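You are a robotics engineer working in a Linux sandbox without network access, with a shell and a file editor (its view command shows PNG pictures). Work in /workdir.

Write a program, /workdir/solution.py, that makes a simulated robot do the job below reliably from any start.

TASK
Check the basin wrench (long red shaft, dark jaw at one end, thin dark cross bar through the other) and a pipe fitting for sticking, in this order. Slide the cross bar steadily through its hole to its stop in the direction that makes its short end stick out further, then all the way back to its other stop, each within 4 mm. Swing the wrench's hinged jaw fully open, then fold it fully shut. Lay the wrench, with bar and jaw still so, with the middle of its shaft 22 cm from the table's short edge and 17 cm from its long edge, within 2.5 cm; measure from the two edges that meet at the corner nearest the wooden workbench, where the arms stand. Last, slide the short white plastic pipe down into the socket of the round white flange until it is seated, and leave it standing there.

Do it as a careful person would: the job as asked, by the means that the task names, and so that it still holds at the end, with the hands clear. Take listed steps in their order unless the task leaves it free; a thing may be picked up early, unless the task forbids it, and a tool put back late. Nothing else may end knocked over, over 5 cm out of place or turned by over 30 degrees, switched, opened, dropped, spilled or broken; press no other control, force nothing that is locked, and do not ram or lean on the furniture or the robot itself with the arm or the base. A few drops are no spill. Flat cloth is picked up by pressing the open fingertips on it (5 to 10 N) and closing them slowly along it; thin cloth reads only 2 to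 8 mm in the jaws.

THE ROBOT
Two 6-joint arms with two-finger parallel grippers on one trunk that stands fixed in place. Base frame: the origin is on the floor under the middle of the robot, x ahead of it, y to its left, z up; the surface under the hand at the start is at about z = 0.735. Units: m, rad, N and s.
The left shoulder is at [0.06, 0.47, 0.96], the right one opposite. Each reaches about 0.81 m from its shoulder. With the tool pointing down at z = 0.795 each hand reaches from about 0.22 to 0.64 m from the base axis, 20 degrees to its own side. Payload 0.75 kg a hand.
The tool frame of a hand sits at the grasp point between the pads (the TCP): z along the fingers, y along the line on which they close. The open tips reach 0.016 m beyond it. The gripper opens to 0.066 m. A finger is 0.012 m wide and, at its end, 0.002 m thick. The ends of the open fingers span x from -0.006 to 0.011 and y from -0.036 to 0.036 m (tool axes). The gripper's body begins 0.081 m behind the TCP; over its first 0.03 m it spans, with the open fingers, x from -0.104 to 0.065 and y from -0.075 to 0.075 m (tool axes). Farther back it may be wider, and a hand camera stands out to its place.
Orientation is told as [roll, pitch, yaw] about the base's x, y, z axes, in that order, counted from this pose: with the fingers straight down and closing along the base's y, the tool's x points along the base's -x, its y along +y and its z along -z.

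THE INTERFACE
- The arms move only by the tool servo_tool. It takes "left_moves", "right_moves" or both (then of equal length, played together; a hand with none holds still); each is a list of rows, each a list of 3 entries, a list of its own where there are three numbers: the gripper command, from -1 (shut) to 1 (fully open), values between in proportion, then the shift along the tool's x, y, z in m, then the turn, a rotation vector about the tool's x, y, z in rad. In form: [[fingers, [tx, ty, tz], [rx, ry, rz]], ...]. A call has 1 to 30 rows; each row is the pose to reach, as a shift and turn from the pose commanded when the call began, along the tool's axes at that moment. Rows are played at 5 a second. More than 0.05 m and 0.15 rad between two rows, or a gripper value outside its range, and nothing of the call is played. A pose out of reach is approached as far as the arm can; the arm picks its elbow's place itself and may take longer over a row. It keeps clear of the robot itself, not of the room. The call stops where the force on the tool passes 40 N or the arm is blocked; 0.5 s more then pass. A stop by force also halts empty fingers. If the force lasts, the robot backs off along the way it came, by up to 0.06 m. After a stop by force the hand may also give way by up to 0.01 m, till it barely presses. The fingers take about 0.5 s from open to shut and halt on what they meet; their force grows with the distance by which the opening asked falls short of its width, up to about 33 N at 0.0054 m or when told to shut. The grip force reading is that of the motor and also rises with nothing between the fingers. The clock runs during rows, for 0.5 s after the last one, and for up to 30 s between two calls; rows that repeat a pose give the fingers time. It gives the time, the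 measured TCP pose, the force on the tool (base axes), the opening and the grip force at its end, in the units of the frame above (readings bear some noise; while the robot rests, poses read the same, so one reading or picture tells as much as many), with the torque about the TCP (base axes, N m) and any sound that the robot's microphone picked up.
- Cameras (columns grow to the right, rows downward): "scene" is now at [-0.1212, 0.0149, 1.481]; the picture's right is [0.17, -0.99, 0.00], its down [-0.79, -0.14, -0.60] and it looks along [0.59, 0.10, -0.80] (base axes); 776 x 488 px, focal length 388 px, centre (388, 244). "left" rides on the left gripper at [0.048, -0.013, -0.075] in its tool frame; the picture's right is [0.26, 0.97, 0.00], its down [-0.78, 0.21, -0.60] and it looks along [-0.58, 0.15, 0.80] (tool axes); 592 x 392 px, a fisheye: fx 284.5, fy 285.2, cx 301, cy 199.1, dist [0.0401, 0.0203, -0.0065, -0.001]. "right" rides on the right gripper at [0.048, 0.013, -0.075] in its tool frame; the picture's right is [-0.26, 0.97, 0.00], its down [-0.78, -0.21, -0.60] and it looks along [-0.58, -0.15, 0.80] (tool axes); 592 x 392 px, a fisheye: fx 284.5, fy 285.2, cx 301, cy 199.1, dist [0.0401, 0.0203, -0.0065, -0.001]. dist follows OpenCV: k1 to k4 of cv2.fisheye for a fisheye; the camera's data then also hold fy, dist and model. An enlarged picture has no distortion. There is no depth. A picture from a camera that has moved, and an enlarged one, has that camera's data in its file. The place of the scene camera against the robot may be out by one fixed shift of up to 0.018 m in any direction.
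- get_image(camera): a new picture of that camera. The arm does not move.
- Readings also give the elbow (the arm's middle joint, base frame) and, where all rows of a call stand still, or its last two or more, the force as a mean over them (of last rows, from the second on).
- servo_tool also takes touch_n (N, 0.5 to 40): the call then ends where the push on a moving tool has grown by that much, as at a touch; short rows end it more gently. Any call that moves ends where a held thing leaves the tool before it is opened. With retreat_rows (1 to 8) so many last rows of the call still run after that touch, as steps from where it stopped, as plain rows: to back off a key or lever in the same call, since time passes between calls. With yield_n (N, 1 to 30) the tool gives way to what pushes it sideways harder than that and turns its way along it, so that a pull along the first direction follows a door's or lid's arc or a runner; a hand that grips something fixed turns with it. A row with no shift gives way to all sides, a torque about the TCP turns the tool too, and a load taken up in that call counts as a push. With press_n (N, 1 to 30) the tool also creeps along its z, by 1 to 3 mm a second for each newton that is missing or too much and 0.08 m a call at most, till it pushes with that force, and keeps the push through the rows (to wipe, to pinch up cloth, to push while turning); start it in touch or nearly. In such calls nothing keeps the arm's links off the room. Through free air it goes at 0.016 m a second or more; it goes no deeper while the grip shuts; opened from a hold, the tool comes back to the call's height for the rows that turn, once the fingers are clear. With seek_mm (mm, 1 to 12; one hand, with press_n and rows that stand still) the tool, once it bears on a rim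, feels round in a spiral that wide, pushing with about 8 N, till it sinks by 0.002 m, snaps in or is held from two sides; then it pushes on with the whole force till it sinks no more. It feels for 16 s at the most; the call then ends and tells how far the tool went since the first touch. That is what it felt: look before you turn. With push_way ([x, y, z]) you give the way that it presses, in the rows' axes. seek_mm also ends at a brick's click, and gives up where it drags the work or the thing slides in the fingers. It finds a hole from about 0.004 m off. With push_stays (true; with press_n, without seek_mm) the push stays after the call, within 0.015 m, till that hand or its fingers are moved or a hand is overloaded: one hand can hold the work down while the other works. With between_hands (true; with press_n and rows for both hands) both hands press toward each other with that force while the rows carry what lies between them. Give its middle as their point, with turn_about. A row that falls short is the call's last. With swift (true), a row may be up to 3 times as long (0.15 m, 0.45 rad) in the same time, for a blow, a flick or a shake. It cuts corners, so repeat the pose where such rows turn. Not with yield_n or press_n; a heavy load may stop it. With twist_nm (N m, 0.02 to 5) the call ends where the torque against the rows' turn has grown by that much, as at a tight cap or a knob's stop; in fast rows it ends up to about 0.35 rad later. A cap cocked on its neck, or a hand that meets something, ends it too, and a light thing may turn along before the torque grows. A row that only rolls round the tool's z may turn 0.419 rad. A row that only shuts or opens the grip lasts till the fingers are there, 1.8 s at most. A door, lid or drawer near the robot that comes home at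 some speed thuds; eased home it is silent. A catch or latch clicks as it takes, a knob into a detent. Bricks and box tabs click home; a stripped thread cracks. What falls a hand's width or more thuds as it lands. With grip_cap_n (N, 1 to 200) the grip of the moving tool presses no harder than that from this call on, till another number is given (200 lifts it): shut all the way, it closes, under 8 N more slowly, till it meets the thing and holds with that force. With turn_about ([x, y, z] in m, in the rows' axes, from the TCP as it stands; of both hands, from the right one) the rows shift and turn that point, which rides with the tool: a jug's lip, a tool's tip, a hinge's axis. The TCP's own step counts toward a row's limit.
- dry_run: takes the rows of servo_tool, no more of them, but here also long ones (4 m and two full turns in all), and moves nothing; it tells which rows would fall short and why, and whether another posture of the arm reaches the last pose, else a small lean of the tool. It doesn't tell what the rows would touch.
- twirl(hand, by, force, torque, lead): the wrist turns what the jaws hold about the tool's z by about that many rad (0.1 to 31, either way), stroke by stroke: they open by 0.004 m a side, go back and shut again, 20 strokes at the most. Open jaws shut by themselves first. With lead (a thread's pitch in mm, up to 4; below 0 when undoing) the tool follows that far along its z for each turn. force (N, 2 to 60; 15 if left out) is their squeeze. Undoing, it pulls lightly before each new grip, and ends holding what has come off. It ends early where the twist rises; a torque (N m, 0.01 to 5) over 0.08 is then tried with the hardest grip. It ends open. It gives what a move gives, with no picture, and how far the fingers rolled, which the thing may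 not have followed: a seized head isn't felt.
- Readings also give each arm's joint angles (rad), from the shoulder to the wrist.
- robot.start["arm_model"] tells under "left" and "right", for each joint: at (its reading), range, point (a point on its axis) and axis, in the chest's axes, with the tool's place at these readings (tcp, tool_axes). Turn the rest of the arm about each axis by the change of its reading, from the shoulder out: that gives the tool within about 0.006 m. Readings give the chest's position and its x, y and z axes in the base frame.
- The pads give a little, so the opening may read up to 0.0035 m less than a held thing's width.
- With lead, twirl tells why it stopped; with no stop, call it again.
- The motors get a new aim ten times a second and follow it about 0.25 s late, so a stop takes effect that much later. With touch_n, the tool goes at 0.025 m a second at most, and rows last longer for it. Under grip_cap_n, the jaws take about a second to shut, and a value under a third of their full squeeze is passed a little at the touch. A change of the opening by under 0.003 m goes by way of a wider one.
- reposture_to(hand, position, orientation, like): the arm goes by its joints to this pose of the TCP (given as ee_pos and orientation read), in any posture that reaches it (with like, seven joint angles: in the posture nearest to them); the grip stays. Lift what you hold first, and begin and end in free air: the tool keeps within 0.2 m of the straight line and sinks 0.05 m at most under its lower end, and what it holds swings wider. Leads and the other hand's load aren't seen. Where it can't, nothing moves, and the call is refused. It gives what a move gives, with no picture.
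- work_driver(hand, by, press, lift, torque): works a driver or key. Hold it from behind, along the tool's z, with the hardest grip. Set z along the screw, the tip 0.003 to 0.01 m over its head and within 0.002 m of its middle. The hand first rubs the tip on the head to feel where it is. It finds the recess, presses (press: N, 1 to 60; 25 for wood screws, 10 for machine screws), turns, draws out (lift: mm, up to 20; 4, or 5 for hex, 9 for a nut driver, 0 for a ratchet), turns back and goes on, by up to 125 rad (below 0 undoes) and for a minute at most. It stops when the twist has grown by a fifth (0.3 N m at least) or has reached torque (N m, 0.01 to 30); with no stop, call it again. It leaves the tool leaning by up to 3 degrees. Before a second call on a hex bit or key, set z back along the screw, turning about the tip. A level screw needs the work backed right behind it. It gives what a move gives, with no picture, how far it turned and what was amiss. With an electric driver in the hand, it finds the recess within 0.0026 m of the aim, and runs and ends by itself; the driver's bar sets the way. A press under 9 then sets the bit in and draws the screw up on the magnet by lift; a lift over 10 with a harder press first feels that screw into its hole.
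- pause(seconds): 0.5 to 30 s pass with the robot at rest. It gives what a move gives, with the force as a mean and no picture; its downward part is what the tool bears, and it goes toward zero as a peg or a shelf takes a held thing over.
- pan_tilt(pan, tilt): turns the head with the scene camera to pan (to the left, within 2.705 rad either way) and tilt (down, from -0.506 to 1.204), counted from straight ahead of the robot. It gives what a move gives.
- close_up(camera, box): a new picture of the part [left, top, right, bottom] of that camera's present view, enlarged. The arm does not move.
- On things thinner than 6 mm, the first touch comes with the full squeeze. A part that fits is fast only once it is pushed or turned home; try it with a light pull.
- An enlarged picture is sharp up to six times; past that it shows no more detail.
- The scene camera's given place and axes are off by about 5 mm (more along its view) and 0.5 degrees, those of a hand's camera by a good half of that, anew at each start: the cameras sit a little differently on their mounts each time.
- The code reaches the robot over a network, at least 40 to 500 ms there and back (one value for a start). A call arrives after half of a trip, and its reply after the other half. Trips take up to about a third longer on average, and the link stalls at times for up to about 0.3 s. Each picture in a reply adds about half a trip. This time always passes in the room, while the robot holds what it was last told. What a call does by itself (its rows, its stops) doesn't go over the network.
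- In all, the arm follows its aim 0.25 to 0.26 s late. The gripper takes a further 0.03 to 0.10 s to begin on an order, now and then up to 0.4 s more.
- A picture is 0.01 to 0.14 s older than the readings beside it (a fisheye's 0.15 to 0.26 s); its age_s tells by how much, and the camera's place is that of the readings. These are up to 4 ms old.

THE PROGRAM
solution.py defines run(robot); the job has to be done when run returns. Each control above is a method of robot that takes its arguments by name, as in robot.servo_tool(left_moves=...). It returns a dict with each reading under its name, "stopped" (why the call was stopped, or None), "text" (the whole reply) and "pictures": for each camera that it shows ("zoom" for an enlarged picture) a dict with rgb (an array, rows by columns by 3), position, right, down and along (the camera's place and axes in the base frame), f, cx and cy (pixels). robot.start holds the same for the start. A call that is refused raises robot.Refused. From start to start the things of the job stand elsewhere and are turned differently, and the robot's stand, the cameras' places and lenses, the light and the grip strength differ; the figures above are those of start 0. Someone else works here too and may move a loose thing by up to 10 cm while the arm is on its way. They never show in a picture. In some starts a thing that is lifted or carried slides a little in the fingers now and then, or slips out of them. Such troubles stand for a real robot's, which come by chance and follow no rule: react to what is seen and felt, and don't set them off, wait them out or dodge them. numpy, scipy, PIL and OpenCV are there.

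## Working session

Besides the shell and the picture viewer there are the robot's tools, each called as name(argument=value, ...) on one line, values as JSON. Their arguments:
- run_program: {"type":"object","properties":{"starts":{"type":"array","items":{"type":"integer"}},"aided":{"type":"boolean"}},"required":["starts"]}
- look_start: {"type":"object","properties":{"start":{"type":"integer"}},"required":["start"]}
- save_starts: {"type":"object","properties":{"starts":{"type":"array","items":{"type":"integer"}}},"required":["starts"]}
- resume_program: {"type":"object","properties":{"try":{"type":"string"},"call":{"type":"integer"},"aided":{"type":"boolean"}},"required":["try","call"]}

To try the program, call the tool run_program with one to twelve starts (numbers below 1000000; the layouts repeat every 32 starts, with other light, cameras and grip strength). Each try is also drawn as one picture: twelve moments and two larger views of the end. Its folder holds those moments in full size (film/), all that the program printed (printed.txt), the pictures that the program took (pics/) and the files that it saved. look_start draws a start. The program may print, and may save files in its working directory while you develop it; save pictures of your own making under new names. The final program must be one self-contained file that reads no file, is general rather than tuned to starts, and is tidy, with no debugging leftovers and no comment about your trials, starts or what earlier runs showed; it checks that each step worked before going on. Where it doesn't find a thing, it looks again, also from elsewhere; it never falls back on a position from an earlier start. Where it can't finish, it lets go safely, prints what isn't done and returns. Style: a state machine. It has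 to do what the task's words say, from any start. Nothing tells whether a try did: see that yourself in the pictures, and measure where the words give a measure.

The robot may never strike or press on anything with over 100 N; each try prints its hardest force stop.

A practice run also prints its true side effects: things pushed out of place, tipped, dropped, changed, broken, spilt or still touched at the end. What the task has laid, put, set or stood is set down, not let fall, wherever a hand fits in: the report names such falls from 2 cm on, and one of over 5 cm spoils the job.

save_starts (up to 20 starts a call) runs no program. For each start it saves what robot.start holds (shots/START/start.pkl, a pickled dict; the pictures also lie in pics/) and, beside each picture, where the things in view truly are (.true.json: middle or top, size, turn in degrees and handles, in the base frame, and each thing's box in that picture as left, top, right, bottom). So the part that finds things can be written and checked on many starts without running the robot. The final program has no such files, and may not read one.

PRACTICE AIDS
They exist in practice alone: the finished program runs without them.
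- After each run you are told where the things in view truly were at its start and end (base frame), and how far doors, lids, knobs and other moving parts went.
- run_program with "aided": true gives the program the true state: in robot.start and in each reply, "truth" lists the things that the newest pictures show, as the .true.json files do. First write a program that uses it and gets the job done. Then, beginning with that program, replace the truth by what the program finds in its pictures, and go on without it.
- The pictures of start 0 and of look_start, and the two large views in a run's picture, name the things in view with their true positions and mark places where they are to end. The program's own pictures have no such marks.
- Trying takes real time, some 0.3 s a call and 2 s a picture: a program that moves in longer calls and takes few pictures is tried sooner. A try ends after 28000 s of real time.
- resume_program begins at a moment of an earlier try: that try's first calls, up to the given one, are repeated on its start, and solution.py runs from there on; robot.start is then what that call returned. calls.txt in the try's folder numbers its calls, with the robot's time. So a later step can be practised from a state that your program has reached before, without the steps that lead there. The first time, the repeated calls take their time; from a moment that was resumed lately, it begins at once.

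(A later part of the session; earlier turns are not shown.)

run_program(starts=[589,590,591,592,593,594,595,596,597,598,599,600])

```text
start 589: the program ran to its end; ended at 344 s after 181 calls; force stops 0; side effects: none; picture: runs/103_start589/film.png
truly, at the start (base frame, m): wrench cross bar middle [0.231, 0.023, 0.744], slid to 0.008 (shut 0.0, open 0.03); wrench jaw middle [0.45, 0.19, 0.746], turned to 0.2 degrees (shut 0.0, open 60.0); basin wrench middle [0.342, 0.094, 0.745], turned 46.0 degrees; white pipe stub middle [0.438, -0.064, 0.746], turned -138.0 degrees; socket flange middle [0.438, 0.071, 0.751], turned 30.0 degrees; bagged supply tube middle [0.344, 0.286, 0.745], turned 43.0 degrees; large roller wheel middle [0.501, 0.14, 0.747], turned to 0.7 degrees (shut 0.0, open 360.0); brad box middle [0.569, 0.353, 0.746], turned 108.0 degrees; solder spool middle [0.645, 0.325, 0.756], turned 5.0 degrees; spline roller middle [0.59, 0.135, 0.747], turned -3.0 degrees; torpedo level middle [0.647, 0.234, 0.747], turned 136.0 degrees; rubber eraser block middle [0.517, -0.142, 0.747], turned 35.0 degrees; large screwdriver middle [0.604, 0.193, 0.748], turned 153.0 degrees; square key middle [0.544, -0.14, 0.742], turned -56.0 degrees; midget wrench pouch middle [0.587, 0.056, 0.738], turned 44.0 degrees; rubber stopper middle [0.539, -0.167, 0.746], turned 45.0 degrees
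truly, at the end (base frame, m): wrench cross bar middle [0.284, -0.02, 0.744], slid to 0.0006 (shut 0.0, open 0.03); wrench jaw middle [0.449, 0.202, 0.746], turned to 0.0 degrees (shut 0.0, open 60.0); basin wrench middle [0.374, 0.079, 0.745], turned 64.0 degrees; white pipe stub middle [0.443, 0.074, 0.796], turned 152.0 degrees; socket flange middle [0.443, 0.074, 0.751], turned 30.0 degrees; bagged supply tube middle [0.344, 0.286, 0.745], turned 43.0 degrees
truly, parts that move: wrench cross bar slides from 0 (shut) to 30 (open) mm: 8 at the start, -0 to 30 on the way, 0.6 at the end; wrench jaw turns from 0 (shut) to 60 (open) degrees: 0.2 at the start, -0 to 60 on the way, 0 at the end; large roller wheel turns from 0 (shut) to 360 (open) degrees: 0.7 at the start, 0.7 to 0.7 on the way, 0.7 at the end; left tool box latch turns from 0 (shut) to 100 (open) degrees: 84 at the start, 84 to 84 on the way, 84 at the end; small roller wheel turns from 0 (shut) to 360 (open) degrees: 0.4 at the start, 0.4 to 0.4 on the way, 0.4 at the end
The job is done.

start 590: the program ran to its end; ended at 620 s after 284 calls; force stops 0; side effects: none; picture: runs/103_start590/film.png
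truly, at the start (base frame, m): wrench cross bar middle [0.267, 0.042, 0.744], slid to 0.008 (shut 0.0, open 0.03); wrench jaw middle [0.486, 0.209, 0.746], turned to 0.2 degrees (shut 0.0, open 60.0); basin wrench middle [0.378, 0.114, 0.745], turned 46.0 degrees; white pipe stub middle [0.325, -0.073, 0.746], turned 134.0 degrees; socket flange middle [0.449, 0.015, 0.751], turned 45.0 degrees; bagged supply tube middle [0.379, 0.251, 0.745], turned 43.0 degrees; brad box middle [0.604, 0.318, 0.746], turned 108.0 degrees; solder spool middle [0.681, 0.29, 0.756], turned 5.0 degrees; large roller wheel middle [0.537, 0.104, 0.747], turned to 0.7 degrees (shut 0.0, open 360.0); torpedo level middle [0.683, 0.199, 0.747], turned 136.0 degrees; spline roller middle [0.625, 0.1, 0.747], turned -3.0 degrees; large screwdriver middle [0.639, 0.158, 0.748], turned 153.0 degrees; bagged drain plug middle [0.765, 0.21, 0.775], turned -45.0 degrees; rubber eraser block middle [0.552, -0.177, 0.747], turned 35.0 degrees
truly, at the end (base frame, m): wrench cross bar middle [0.307, -0.039, 0.744], slid to 0.0001 (shut 0.0, open 0.03); wrench jaw middle [0.509, 0.149, 0.746], turned to 0.0 degrees (shut 0.0, open 60.0); basin wrench middle [0.414, 0.041, 0.745], turned 54.0 degrees; folding table top [0.778, -0.141, 0.735], turned -45.0 degrees; white pipe stub middle [0.474, 0.012, 0.796], turned 100.0 degrees; socket flange middle [0.474, 0.012, 0.751], turned 45.0 degrees; bagged supply tube middle [0.379, 0.251, 0.745], turned 43.0 degrees
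truly, parts that move: wrench cross bar slides from 0 (shut) to 30 (open) mm: 8 at the start, -0 to 30 on the way, 0.1 at the end; wrench jaw turns from 0 (shut) to 60 (open) degrees: 0.2 at the start, -0 to 60 on the way, 0 at the end; large roller wheel turns from 0 (shut) to 360 (open) degrees: 0.7 at the start, 0.7 to 0.7 on the way, 0.7 at the end; small roller wheel turns from 0 (shut) to 360 (open) degrees: 0.4 at the start, 0.4 to 0.4 on the way, 0.4 at the end; left tool box latch turns from 0 (shut) to 100 (open) degrees: 84 at the start, 84 to 84 on the way, 84 at the end
Trouble: the basin wrench is not where it was
The job is done.

start 591: the program ran to its end; ended at 432 s after 215 calls; force stops 0; side effects: none; picture: runs/103_start591/film.png
truly, at the start (base frame, m): wrench cross bar middle [0.239, 0.049, 0.744], slid to 0.008 (shut 0.0, open 0.03); wrench jaw middle [0.458, 0.216, 0.746], turned to 0.2 degrees (shut 0.0, open 60.0); basin wrench middle [0.35, 0.121, 0.745], turned 46.0 degrees; white pipe stub middle [0.301, -0.054, 0.746], turned -72.0 degrees; socket flange middle [0.512, -0.052, 0.751], turned 42.0 degrees; bagged supply tube middle [0.379, 0.251, 0.745], turned 43.0 degrees; large roller wheel middle [0.537, 0.104, 0.747], turned to 0.7 degrees (shut 0.0, open 360.0); brad box middle [0.604, 0.317, 0.746], turned 108.0 degrees; rubber stopper middle [0.574, -0.202, 0.746], turned 45.0 degrees; steel coupler middle [0.604, -0.177, 0.744], turned 45.0 degrees; spline roller middle [0.625, 0.099, 0.747], turned -3.0 degrees; midget wrench pouch middle [0.622, 0.021, 0.738], turned 44.0 degrees; large socket middle [0.636, -0.143, 0.748], turned 45.0 degrees; solder spool middle [0.681, 0.29, 0.756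], turned 5.0 degrees; torpedo level middle [0.683, 0.198, 0.747], turned 136.0 degrees; large screwdriver middle [0.639, 0.158, 0.748], turned 153.0 degrees
truly, at the end (base frame, m): wrench cross bar middle [0.401, -0.093, 0.744], slid to 0.0009 (shut 0.0, open 0.03); wrench jaw middle [0.401, 0.184, 0.746], turned to -0.0 degrees (shut 0.0, open 60.0); basin wrench middle [0.415, 0.04, 0.745], turned 101.0 degrees; folding table top [0.778, -0.141, 0.735], turned -45.0 degrees; white pipe stub middle [0.513, -0.051, 0.796], turned 101.0 degrees; socket flange middle [0.513, -0.052, 0.751], turned 43.0 degrees; bagged supply tube middle [0.379, 0.251, 0.745], turned 43.0 degrees
truly, parts that move: wrench cross bar slides from 0 (shut) to 30 (open) mm: 8 at the start, -0 to 30 on the way, 0.9 at the end; wrench jaw turns from 0 (shut) to 60 (open) degrees: 0.2 at the start, -0 to 60 on the way, -0 at the end; large roller wheel turns from 0 (shut) to 360 (open) degrees: 0.7 at the start, 0.7 to 0.7 on the way, 0.7 at the end; small roller wheel turns from 0 (shut) to 360 (open) degrees: 0.4 at the start, 0.4 to 0.4 on the way, 0.4 at the end; left tool box latch turns from 0 (shut) to 100 (open) degrees: 84 at the start, 84 to 84 on the way, 84 at the end
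The job is done.

start 592: the program ran to its end; ended at 382 s after 202 calls; force stops 0; side effects: none; picture: runs/103_start592/film.png
truly, at the start (base frame, m): wrench cross bar middle [0.298, 0.009, 0.744], slid to 0.008 (shut 0.0, open 0.03); wrench jaw middle [0.517, 0.176, 0.746], turned to 0.2 degrees (shut 0.0, open 60.0); basin wrench middle [0.409, 0.081, 0.745], turned 46.0 degrees; white pipe stub middle [0.456, -0.153, 0.746], turned 33.0 degrees; socket flange middle [0.453, -0.008, 0.751], turned -24.0 degrees; bagged supply tube middle [0.379, 0.251, 0.745], turned 43.0 degrees; large roller wheel middle [0.537, 0.104, 0.747], turned to 0.7 degrees (shut 0.0, open 360.0); brad box middle [0.604, 0.317, 0.746], turned 108.0 degrees; rubber eraser block middle [0.552, -0.177, 0.747], turned 35.0 degrees; spline roller middle [0.625, 0.099, 0.747], turned -3.0 degrees; square key middle [0.58, -0.175, 0.742], turned -56.0 degrees; solder spool middle [0.681, 0.29, 0.756], turned 5.0 degrees; rubber stopper middle [0.574, -0.202, 0.746], turned 45.0 degrees; torpedo level middle [0.683, 0.198, 0.747], turned 136.0 degrees; brass slug middle [0.6, -0.157, 0.741], turned 45.0 degrees; carpenter pencil middle [0.604, -0.139, 0.741], turned 27.0 degrees
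truly, at the end (base frame, m): wrench cross bar middle [0.307, -0.034, 0.744], slid to 0.0002 (shut 0.0, open 0.03); wrench jaw middle [0.513, 0.15, 0.746], turned to -0.0 degrees (shut 0.0, open 60.0); basin wrench middle [0.416, 0.044, 0.745], turned 52.0 degrees; folding table top [0.778, -0.141, 0.735], turned -45.0 degrees; white pipe stub middle [0.456, -0.002, 0.796], turned -78.0 degrees; socket flange middle [0.456, -0.002, 0.751], turned -24.0 degrees; bagged supply tube middle [0.379, 0.251, 0.745], turned 43.0 degrees
truly, parts that move: wrench cross bar slides from 0 (shut) to 30 (open) mm: 8 at the start, -0 to 30 on the way, 0.2 at the end; wrench jaw turns from 0 (shut) to 60 (open) degrees: 0.2 at the start, -0 to 60 on the way, -0 at the end; large roller wheel turns from 0 (shut) to 360 (open) degrees: 0.7 at the start, 0.7 to 0.7 on the way, 0.7 at the end; small roller wheel turns from 0 (shut) to 360 (open) degrees: 0.4 at the start, 0.4 to 0.4 on the way, 0.4 at the end
The job is done.

start 593: the program ran to its end; ended at 506 s after 247 calls; force stops 0; side effects: none; picture: runs/103_start593/film.png
truly, at the start (base frame, m): wrench cross bar middle [0.246, -0.012, 0.744], slid to 0.008 (shut 0.0, open 0.03); wrench jaw middle [0.465, 0.155, 0.746], turned to 0.2 degrees (shut 0.0, open 60.0); basin wrench middle [0.357, 0.06, 0.745], turned 46.0 degrees; white pipe stub middle [0.39, -0.124, 0.746], turned 102.0 degrees; socket flange middle [0.447, 0.02, 0.751], turned 87.0 degrees; bagged supply tube middle [0.379, 0.251, 0.745], turned 43.0 degrees; rubber eraser block middle [0.552, -0.177, 0.747], turned 35.0 degrees; square key middle [0.58, -0.175, 0.742], turned -56.0 degrees; rubber stopper middle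 [0.574, -0.202, 0.746], turned 45.0 degrees; brass slug middle [0.6, -0.157, 0.741], turned 45.0 degrees; carpenter pencil middle [0.604, -0.139, 0.741], turned 27.0 degrees; steel coupler middle [0.604, -0.177, 0.744], turned 45.0 degrees; large roller wheel middle [0.537, 0.104, 0.747], turned to 0.7 degrees (shut 0.0, open 360.0); rubber washer middle [0.623, -0.156, 0.74], turned 45.0 degrees; large socket middle [0.636, -0.143, 0.748], turned 45.0 degrees; midget wrench pouch middle [0.622, 0.021, 0.738], turned 44.0 degrees
truly, at the end (base frame, m): wrench cross bar middle [0.303, -0.032, 0.744], slid to 0.0016 (shut 0.0, open 0.03); wrench jaw middle [0.51, 0.151, 0.746], turned to 0.3 degrees (shut 0.0, open 60.0); basin wrench middle [0.411, 0.046, 0.745], turned 52.0 degrees; white pipe stub middle [0.467, -0.003, 0.796], turned -73.0 degrees; socket flange middle [0.467, -0.003, 0.751], turned 88.0 degrees; bagged supply tube middle [0.379, 0.251, 0.745], turned 43.0 degrees
truly, parts that move: wrench cross bar slides from 0 (shut) to 30 (open) mm: 8 at the start, -0 to 30 on the way, 1.6 at the end; wrench jaw turns from 0 (shut) to 60 (open) degrees: 0.2 at the start, 0 to 60 on the way, 0.3 at the end; large roller wheel turns from 0 (shut) to 360 (open) degrees: 0.7 at the start, 0.7 to 0.7 on the way, 0.7 at the end; small roller wheel turns from 0 (shut) to 360 (open) degrees: 0.4 at the start, 0.4 to 0.4 on the way, 0.4 at the end; left tool box latch turns from 0 (shut) to 100 (open) degrees: 84 at the start, 84 to 84 on the way, 84 at the end
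Trouble: the left arm was stopped: stopped in row 1 (left hand): the held thing left the tool; the commanded pose is now the measured one
The job is done.

start 594: the program ran to its end; ended at 446 s after 232 calls; force stops 0; side effects: none; picture: runs/103_start594/film.png
truly, at the start (base frame, m): wrench cross bar middle [0.338, -0.007, 0.744], slid to 0.008 (shut 0.0, open 0.03); wrench jaw middle [0.557, 0.159, 0.746], turned to 0.2 degrees (shut 0.0, open 60.0); basin wrench middle [0.449, 0.064, 0.745], turned 46.0 degrees; white pipe stub middle [0.394, -0.111, 0.746], turned -172.0 degrees; socket flange middle [0.491, -0.04, 0.751], turned 133.0 degrees; brad box middle [0.604, 0.317, 0.746], turned 108.0 degrees; bagged supply tube middle [0.379, 0.251, 0.745], turned 43.0 degrees; solder spool middle [0.681, 0.29, 0.756], turned 5.0 degrees; large roller wheel middle [0.537, 0.104, 0.747], turned to 0.7 degrees (shut 0.0, open 360.0); torpedo level middle [0.683, 0.198, 0.747], turned 136.0 degrees; rubber eraser block middle [0.552, -0.177, 0.747], turned 35.0 degrees; square key middle [0.58, -0.175, 0.742], turned -56.0 degrees; spline roller middle [0.625, 0.099, 0.747], turned -3.0 degrees; rubber stopper middle [0.574, -0.202, 0.746], turned 45.0 degrees; carpenter pencil middle [0.604, -0.139, 0.741], turned 27.0 degrees; brass slug middle [0.6, -0.157, 0.741], turned 45.0 degrees
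truly, at the end (base frame, m): wrench cross bar middle [0.315, -0.048, 0.744], slid to 0.0002 (shut 0.0, open 0.03); wrench jaw middle [0.499, 0.157, 0.746], turned to -0.0 degrees (shut 0.0, open 60.0); basin wrench middle [0.414, 0.041, 0.745], turned 59.0 degrees; white pipe stub middle [0.492, -0.034, 0.796], turned 102.0 degrees; socket flange middle [0.491, -0.034, 0.751], turned 134.0 degrees; bagged supply tube middle [0.379, 0.251, 0.745], turned 43.0 degrees
truly, parts that move: wrench cross bar slides from 0 (shut) to 30 (open) mm: 8 at the start, -0 to 30 on the way, 0.2 at the end; wrench jaw turns from 0 (shut) to 60 (open) degrees: 0.2 at the start, -0 to 60 on the way, -0 at the end; large roller wheel turns from 0 (shut) to 360 (open) degrees: 0.7 at the start, 0.7 to 0.7 on the way, 0.7 at the end; small roller wheel turns from 0 (shut) to 360 (open) degrees: 0.4 at the start, 0.4 to 0.4 on the way, 0.4 at the end; left tool box latch turns from 0 (shut) to 100 (open) degrees: 84 at the start, 84 to 84 on the way, 84 at the end
Trouble: the basin wrench is not where it was
The job is done.

start 595: the program ran to its end; ended at 402 s after 219 calls; force stops 0; side effects: none; picture: runs/103_start595/film.png
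truly, at the start (base frame, m): wrench cross bar middle [0.304, 0.067, 0.744], slid to 0.008 (shut 0.0, open 0.03); wrench jaw middle [0.523, 0.234, 0.746], turned to 0.2 degrees (shut 0.0, open 60.0); basin wrench middle [0.415, 0.139, 0.745], turned 46.0 degrees; white pipe stub middle [0.384, -0.049, 0.746], turned -117.0 degrees; socket flange middle [0.511, 0.026, 0.751], turned -45.0 degrees; bagged supply tube middle [0.379, 0.251, 0.745], turned 43.0 degrees; brad box middle [0.604, 0.317, 0.746], turned 108.0 degrees; large roller wheel middle [0.537, 0.104, 0.747], turned to 0.7 degrees (shut 0.0, open 360.0); solder spool middle [0.681, 0.29, 0.756], turned 5.0 degrees; torpedo level middle [0.683, 0.198, 0.747], turned 136.0 degrees; spline roller middle [0.625, 0.099, 0.747], turned -3.0 degrees; rubber eraser block middle [0.552, -0.177, 0.747], turned 35.0 degrees; large screwdriver middle [0.639, 0.158, 0.748], turned 153.0 degrees
truly, at the end (base frame, m): wrench cross bar middle [0.443, -0.089, 0.744], slid to 0.0 (shut 0.0, open 0.03); wrench jaw middle [0.356, 0.174, 0.746], turned to 2.3 degrees (shut 0.0, open 60.0); basin wrench middle [0.415, 0.042, 0.745], turned 119.0 degrees; white pipe stub middle [0.511, 0.023, 0.796], turned -103.0 degrees; socket flange middle [0.511, 0.023, 0.751], turned -44.0 degrees; bagged supply tube middle [0.377, 0.253, 0.745], turned 42.0 degrees
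truly, parts that move: wrench cross bar slides from 0 (shut) to 30 (open) mm: 8 at the start, -0 to 30 on the way, 0 at the end; wrench jaw turns from 0 (shut) to 60 (open) degrees: 0.2 at the start, -0 to 60 on the way, 2.3 at the end; large roller wheel turns from 0 (shut) to 360 (open) degrees: 0.7 at the start, 0.7 to 0.7 on the way, 0.7 at the end; small roller wheel turns from 0 (shut) to 360 (open) degrees: 0.4 at the start, 0.4 to 0.4 on the way, 0.4 at the end
Trouble: the basin wrench is not where it was
The job is done.

start 596: the program ran to its end; ended at 398 s after 214 calls; force stops 0; side effects: none; picture: runs/103_start596/film.png
truly, at the start (base frame, m): wrench cross bar middle [0.305, 0.009, 0.744], slid to 0.008 (shut 0.0, open 0.03); wrench jaw middle [0.524, 0.176, 0.746], turned to 0.2 degrees (shut 0.0, open 60.0); basin wrench middle [0.415, 0.08, 0.745], turned 46.0 degrees; white pipe stub middle [0.396, -0.102, 0.746], turned 132.0 degrees; socket flange middle [0.476, -0.046, 0.751], turned -156.0 degrees; bagged supply tube middle [0.379, 0.251, 0.745], turned 43.0 degrees; brad box middle [0.604, 0.317, 0.746], turned 108.0 degrees; solder spool middle [0.681, 0.29, 0.756], turned 5.0 degrees; large roller wheel middle [0.537, 0.104, 0.747], turned to 0.7 degrees (shut 0.0, open 360.0); rubber eraser block middle [0.552, -0.177, 0.747], turned 35.0 degrees; torpedo level middle [0.683, 0.198, 0.747], turned 136.0 degrees; spline roller middle [0.625, 0.099, 0.747], turned -3.0 degrees; square key middle [0.58, -0.175, 0.742], turned -56.0 degrees; rubber stopper middle [0.574, -0.202, 0.746], turned 45.0 degrees; brass slug middle [0.6, -0.157, 0.741], turned 45.0 degrees; carpenter pencil middle [0.604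, -0.139, 0.741], turned 27.0 degrees
truly, at the end (base frame, m): wrench cross bar middle [0.3, -0.016, 0.744], slid to 0.0001 (shut 0.0, open 0.03); wrench jaw middle [0.524, 0.146, 0.746], turned to -0.0 degrees (shut 0.0, open 60.0); basin wrench middle [0.416, 0.05, 0.745], turned 47.0 degrees; folding table top [0.778, -0.141, 0.735], turned -45.0 degrees; white pipe stub middle [0.481, -0.039, 0.796], turned 104.0 degrees; socket flange middle [0.481, -0.039, 0.751], turned -157.0 degrees; bagged supply tube middle [0.379, 0.251, 0.745], turned 43.0 degrees
truly, parts that move: wrench cross bar slides from 0 (shut) to 30 (open) mm: 8 at the start, -0 to 30 on the way, 0.1 at the end; wrench jaw turns from 0 (shut) to 60 (open) degrees: 0.2 at the start, -0 to 60 on the way, -0 at the end; large roller wheel turns from 0 (shut) to 360 (open) degrees: 0.7 at the start, 0.7 to 0.7 on the way, 0.7 at the end; small roller wheel turns from 0 (shut) to 360 (open) degrees: 0.4 at the start, 0.4 to 0.4 on the way, 0.4 at the end; left tool box latch turns from 0 (shut) to 100 (open) degrees: 84 at the start, 84 to 84 on the way, 84 at the end
Trouble: the basin wrench is not where it was
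The job is done.

start 597: the program ran to its end; ended at 419 s after 217 calls; force stops 0; side effects: none; picture: runs/103_start597/film.png
truly, at the start (base frame, m): wrench cross bar middle [0.278, 0.013, 0.744], slid to 0.008 (shut 0.0, open 0.03); wrench jaw middle [0.497, 0.18, 0.746], turned to 0.2 degrees (shut 0.0, open 60.0); basin wrench middle [0.388, 0.085, 0.745], turned 46.0 degrees; white pipe stub middle [0.397, -0.049, 0.746], turned -57.0 degrees; socket flange middle [0.472, 0.022, 0.751], turned -38.0 degrees; bagged supply tube middle [0.379, 0.251, 0.745], turned 43.0 degrees; brad box middle [0.604, 0.317, 0.746], turned 108.0 degrees; large roller wheel middle [0.537, 0.104, 0.747], turned to 0.7 degrees (shut 0.0, open 360.0); rubber eraser block middle [0.552, -0.177, 0.747], turned 35.0 degrees; square key middle [0.58, -0.175, 0.742], turned -56.0 degrees; rubber stopper middle [0.574, -0.202, 0.746], turned 45.0 degrees; solder spool middle [0.681, 0.29, 0.756], turned 5.0 degrees; carpenter pencil middle [0.604, -0.139, 0.741], turned 27.0 degrees
truly, at the end (base frame, m): wrench cross bar middle [0.356, -0.081, 0.744], slid to 0.0 (shut 0.0, open 0.03); wrench jaw middle [0.448, 0.179, 0.746], turned to -0.0 degrees (shut 0.0, open 60.0); basin wrench middle [0.414, 0.039, 0.745], turned 81.0 degrees; folding table top [0.778, -0.141, 0.735], turned -45.0 degrees; white pipe stub middle [0.472, 0.021, 0.796], turned -106.0 degrees; socket flange middle [0.472, 0.021, 0.751], turned -38.0 degrees; bagged supply tube middle [0.379, 0.251, 0.745], turned 43.0 degrees
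truly, parts that move: wrench cross bar slides from 0 (shut) to 30 (open) mm: 8 at the start, -0 to 30 on the way, 0 at the end; wrench jaw turns from 0 (shut) to 60 (open) degrees: 0.2 at the start, -0 to 60 on the way, -0 at the end; large roller wheel turns from 0 (shut) to 360 (open) degrees: 0.7 at the start, 0.7 to 0.7 on the way, 0.7 at the end; small roller wheel turns from 0 (shut) to 360 (open) degrees: 0.4 at the start, 0.4 to 0.4 on the way, 0.4 at the end
Trouble: the basin wrench is not where it was
The job is done.

start 598: the program ran to its end; ended at 600 s after 266 calls; force stops 0; side effects: none; picture: runs/103_start598/film.png
truly, at the start (base frame, m): wrench cross bar middle [0.231, 0.05, 0.744], slid to 0.008 (shut 0.0, open 0.03); wrench jaw middle [0.45, 0.217, 0.746], turned to 0.2 degrees (shut 0.0, open 60.0); basin wrench middle [0.342, 0.121, 0.745], turned 46.0 degrees; white pipe stub middle [0.523, -0.075, 0.746], turned 51.0 degrees; socket flange middle [0.395, -0.008, 0.751], turned 43.0 degrees; bagged supply tube middle [0.379, 0.251, 0.745], turned 43.0 degrees; brad box middle [0.604, 0.317, 0.746], turned 108.0 degrees; large roller wheel middle [0.537, 0.104, 0.747], turned to 0.7 degrees (shut 0.0, open 360.0); rubber eraser block middle [0.552, -0.177, 0.747], turned 35.0 degrees; solder spool middle [0.681, 0.29, 0.756], turned 5.0 degrees; midget wrench pouch middle [0.622, 0.021, 0.738], turned 44.0 degrees; square key middle [0.58, -0.175, 0.742], turned -56.0 degrees; carpenter pencil middle [0.604, -0.139, 0.741], turned 27.0 degrees; rubber stopper middle [0.574, -0.202, 0.746], turned 45.0 degrees; spline roller middle [0.625, 0.099, 0.747], turned -3.0 degrees; steel coupler middle [0.604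, -0.177, 0.744], turned 45.0 degrees
truly, at the end (base frame, m): wrench cross bar middle [0.441, -0.093, 0.744], slid to 0.0007 (shut 0.0, open 0.03); wrench jaw middle [0.366, 0.173, 0.746], turned to 1.0 degrees (shut 0.0, open 60.0); basin wrench middle [0.418, 0.038, 0.745], turned 116.0 degrees; folding table top [0.778, -0.141, 0.735], turned -45.0 degrees; white pipe stub middle [0.373, -0.028, 0.796], turned -3.0 degrees; socket flange middle [0.373, -0.028, 0.751], turned 44.0 degrees; bagged supply tube middle [0.378, 0.252, 0.745], turned 43.0 degrees
truly, parts that move: wrench cross bar slides from 0 (shut) to 30 (open) mm: 8 at the start, -0 to 30 on the way, 0.7 at the end; wrench jaw turns from 0 (shut) to 60 (open) degrees: 0.2 at the start, -0 to 60 on the way, 1 at the end; large roller wheel turns from 0 (shut) to 360 (open) degrees: 0.7 at the start, 0.7 to 0.7 on the way, 0.7 at the end; small roller wheel turns from 0 (shut) to 360 (open) degrees: 0.4 at the start, 0.4 to 0.4 on the way, 0.4 at the end
Trouble: the basin wrench is not where it was
The job is done.

start 599: the program ran to its end; ended at 409 s after 192 calls; force stops 0; side effects: none; picture: runs/103_start599/film.png
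truly, at the start (base frame, m): wrench cross bar middle [0.265, -0.001, 0.744], slid to 0.008 (shut 0.0, open 0.03); wrench jaw middle [0.484, 0.166, 0.746], turned to 0.2 degrees (shut 0.0, open 60.0); basin wrench middle [0.376, 0.071, 0.745], turned 46.0 degrees; white pipe stub middle [0.455, -0.091, 0.746], turned -57.0 degrees; socket flange middle [0.511, 0.027, 0.751], turned -45.0 degrees; bagged supply tube middle [0.379, 0.251, 0.745], turned 43.0 degrees; large roller wheel middle [0.537, 0.104, 0.747], turned to 0.7 degrees (shut 0.0, open 360.0); rubber stopper middle [0.574, -0.202, 0.746], turned 45.0 degrees; steel coupler middle [0.604, -0.176, 0.744], turned 45.0 degrees; midget wrench pouch middle [0.622, 0.021, 0.738], turned 44.0 degrees; large socket middle [0.637, -0.143, 0.748], turned 45.0 degrees; spline roller middle [0.625, 0.1, 0.747], turned -3.0 degrees; thin wrench middle [0.695, -0.052, 0.745], turned 41.0 degrees
truly, at the end (base frame, m): wrench cross bar middle [0.344, -0.073, 0.744], slid to 0.0001 (shut 0.0, open 0.03); wrench jaw middle [0.465, 0.176, 0.746], turned to -0.0 degrees (shut 0.0, open 60.0); basin wrench middle [0.415, 0.041, 0.745], turned 75.0 degrees; folding table top [0.778, -0.141, 0.735], turned -45.0 degrees; white pipe stub middle [0.509, 0.027, 0.796], turned -49.0 degrees; socket flange middle [0.509, 0.027, 0.751], turned -43.0 degrees; bagged supply tube middle [0.379, 0.251, 0.745], turned 43.0 degrees
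truly, parts that move: wrench cross bar slides from 0 (shut) to 30 (open) mm: 8 at the start, -0 to 30 on the way, 0.1 at the end; wrench jaw turns from 0 (shut) to 60 (open) degrees: 0.2 at the start, -0 to 60 on the way, -0 at the end; large roller wheel turns from 0 (shut) to 360 (open) degrees: 0.7 at the start, 0.7 to 0.7 on the way, 0.7 at the end; small roller wheel turns from 0 (shut) to 360 (open) degrees: 0.4 at the start, 0.4 to 0.4 on the way, 0.4 at the end; left tool box latch turns from 0 (shut) to 100 (open) degrees: 84 at the start, 84 to 84 on the way, 84 at the end
Trouble: the basin wrench is not where it was
The job is done.

start 600: the program ran to its end; ended at 393 s after 230 calls; force stops 0; side effects: none; picture: runs/103_start600/film.png
truly, at the start (base frame, m): wrench cross bar middle [0.318, 0.072, 0.744], slid to 0.008 (shut 0.0, open 0.03); wrench jaw middle [0.537, 0.238, 0.746], turned to 0.1 degrees (shut 0.0, open 60.0); basin wrench middle [0.429, 0.143, 0.745], turned 46.0 degrees; white pipe stub middle [0.451, -0.12, 0.746], turned -146.0 degrees; socket flange middle [0.46, 0.031, 0.751], turned -84.0 degrees; bagged supply tube middle [0.379, 0.251, 0.745], turned 43.0 degrees; brad box middle [0.604, 0.317, 0.746], turned 108.0 degrees; large roller wheel middle [0.537, 0.104, 0.747], turned to 0.7 degrees (shut 0.0, open 360.0); rubber eraser block middle [0.552, -0.177, 0.747], turned 35.0 degrees; square key middle [0.58, -0.175, 0.742], turned -56.0 degrees; rubber stopper middle [0.574, -0.202, 0.746], turned 45.0 degrees; carpenter pencil middle [0.604, -0.139, 0.741], turned 27.0 degrees; brass slug middle [0.6, -0.157, 0.741], turned 45.0 degrees; steel coupler middle [0.604, -0.177, 0.744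], turned 45.0 degrees; solder spool middle [0.681, 0.29, 0.756], turned 5.0 degrees; midget wrench pouch middle [0.622, 0.021, 0.738], turned 44.0 degrees
truly, at the end (base frame, m): wrench cross bar middle [0.4, -0.095, 0.744], slid to 0.0 (shut 0.0, open 0.03); wrench jaw middle [0.404, 0.182, 0.746], turned to 0.0 degrees (shut 0.0, open 60.0); basin wrench middle [0.416, 0.038, 0.745], turned 100.0 degrees; white pipe stub middle [0.479, 0.049, 0.796], turned 101.0 degrees; socket flange middle [0.479, 0.049, 0.751], turned -85.0 degrees; bagged supply tube middle [0.379, 0.251, 0.745], turned 43.0 degrees
truly, parts that move: wrench cross bar slides from 0 (shut) to 30 (open) mm: 8 at the start, -0 to 30 on the way, 0 at the end; wrench jaw turns from 0 (shut) to 60 (open) degrees: 0.1 at the start, -0 to 60 on the way, 0 at the end; large roller wheel turns from 0 (shut) to 360 (open) degrees: 0.7 at the start, 0.7 to 0.7 on the way, 0.7 at the end; small roller wheel turns from 0 (shut) to 360 (open) degrees: 0.4 at the start, 0.4 to 0.4 on the way, 0.4 at the end; left tool box latch turns from 0 (shut) to 100 (open) degrees: 84 at the start, 84 to 84 on the way, 84 at the end
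The job is done.
```

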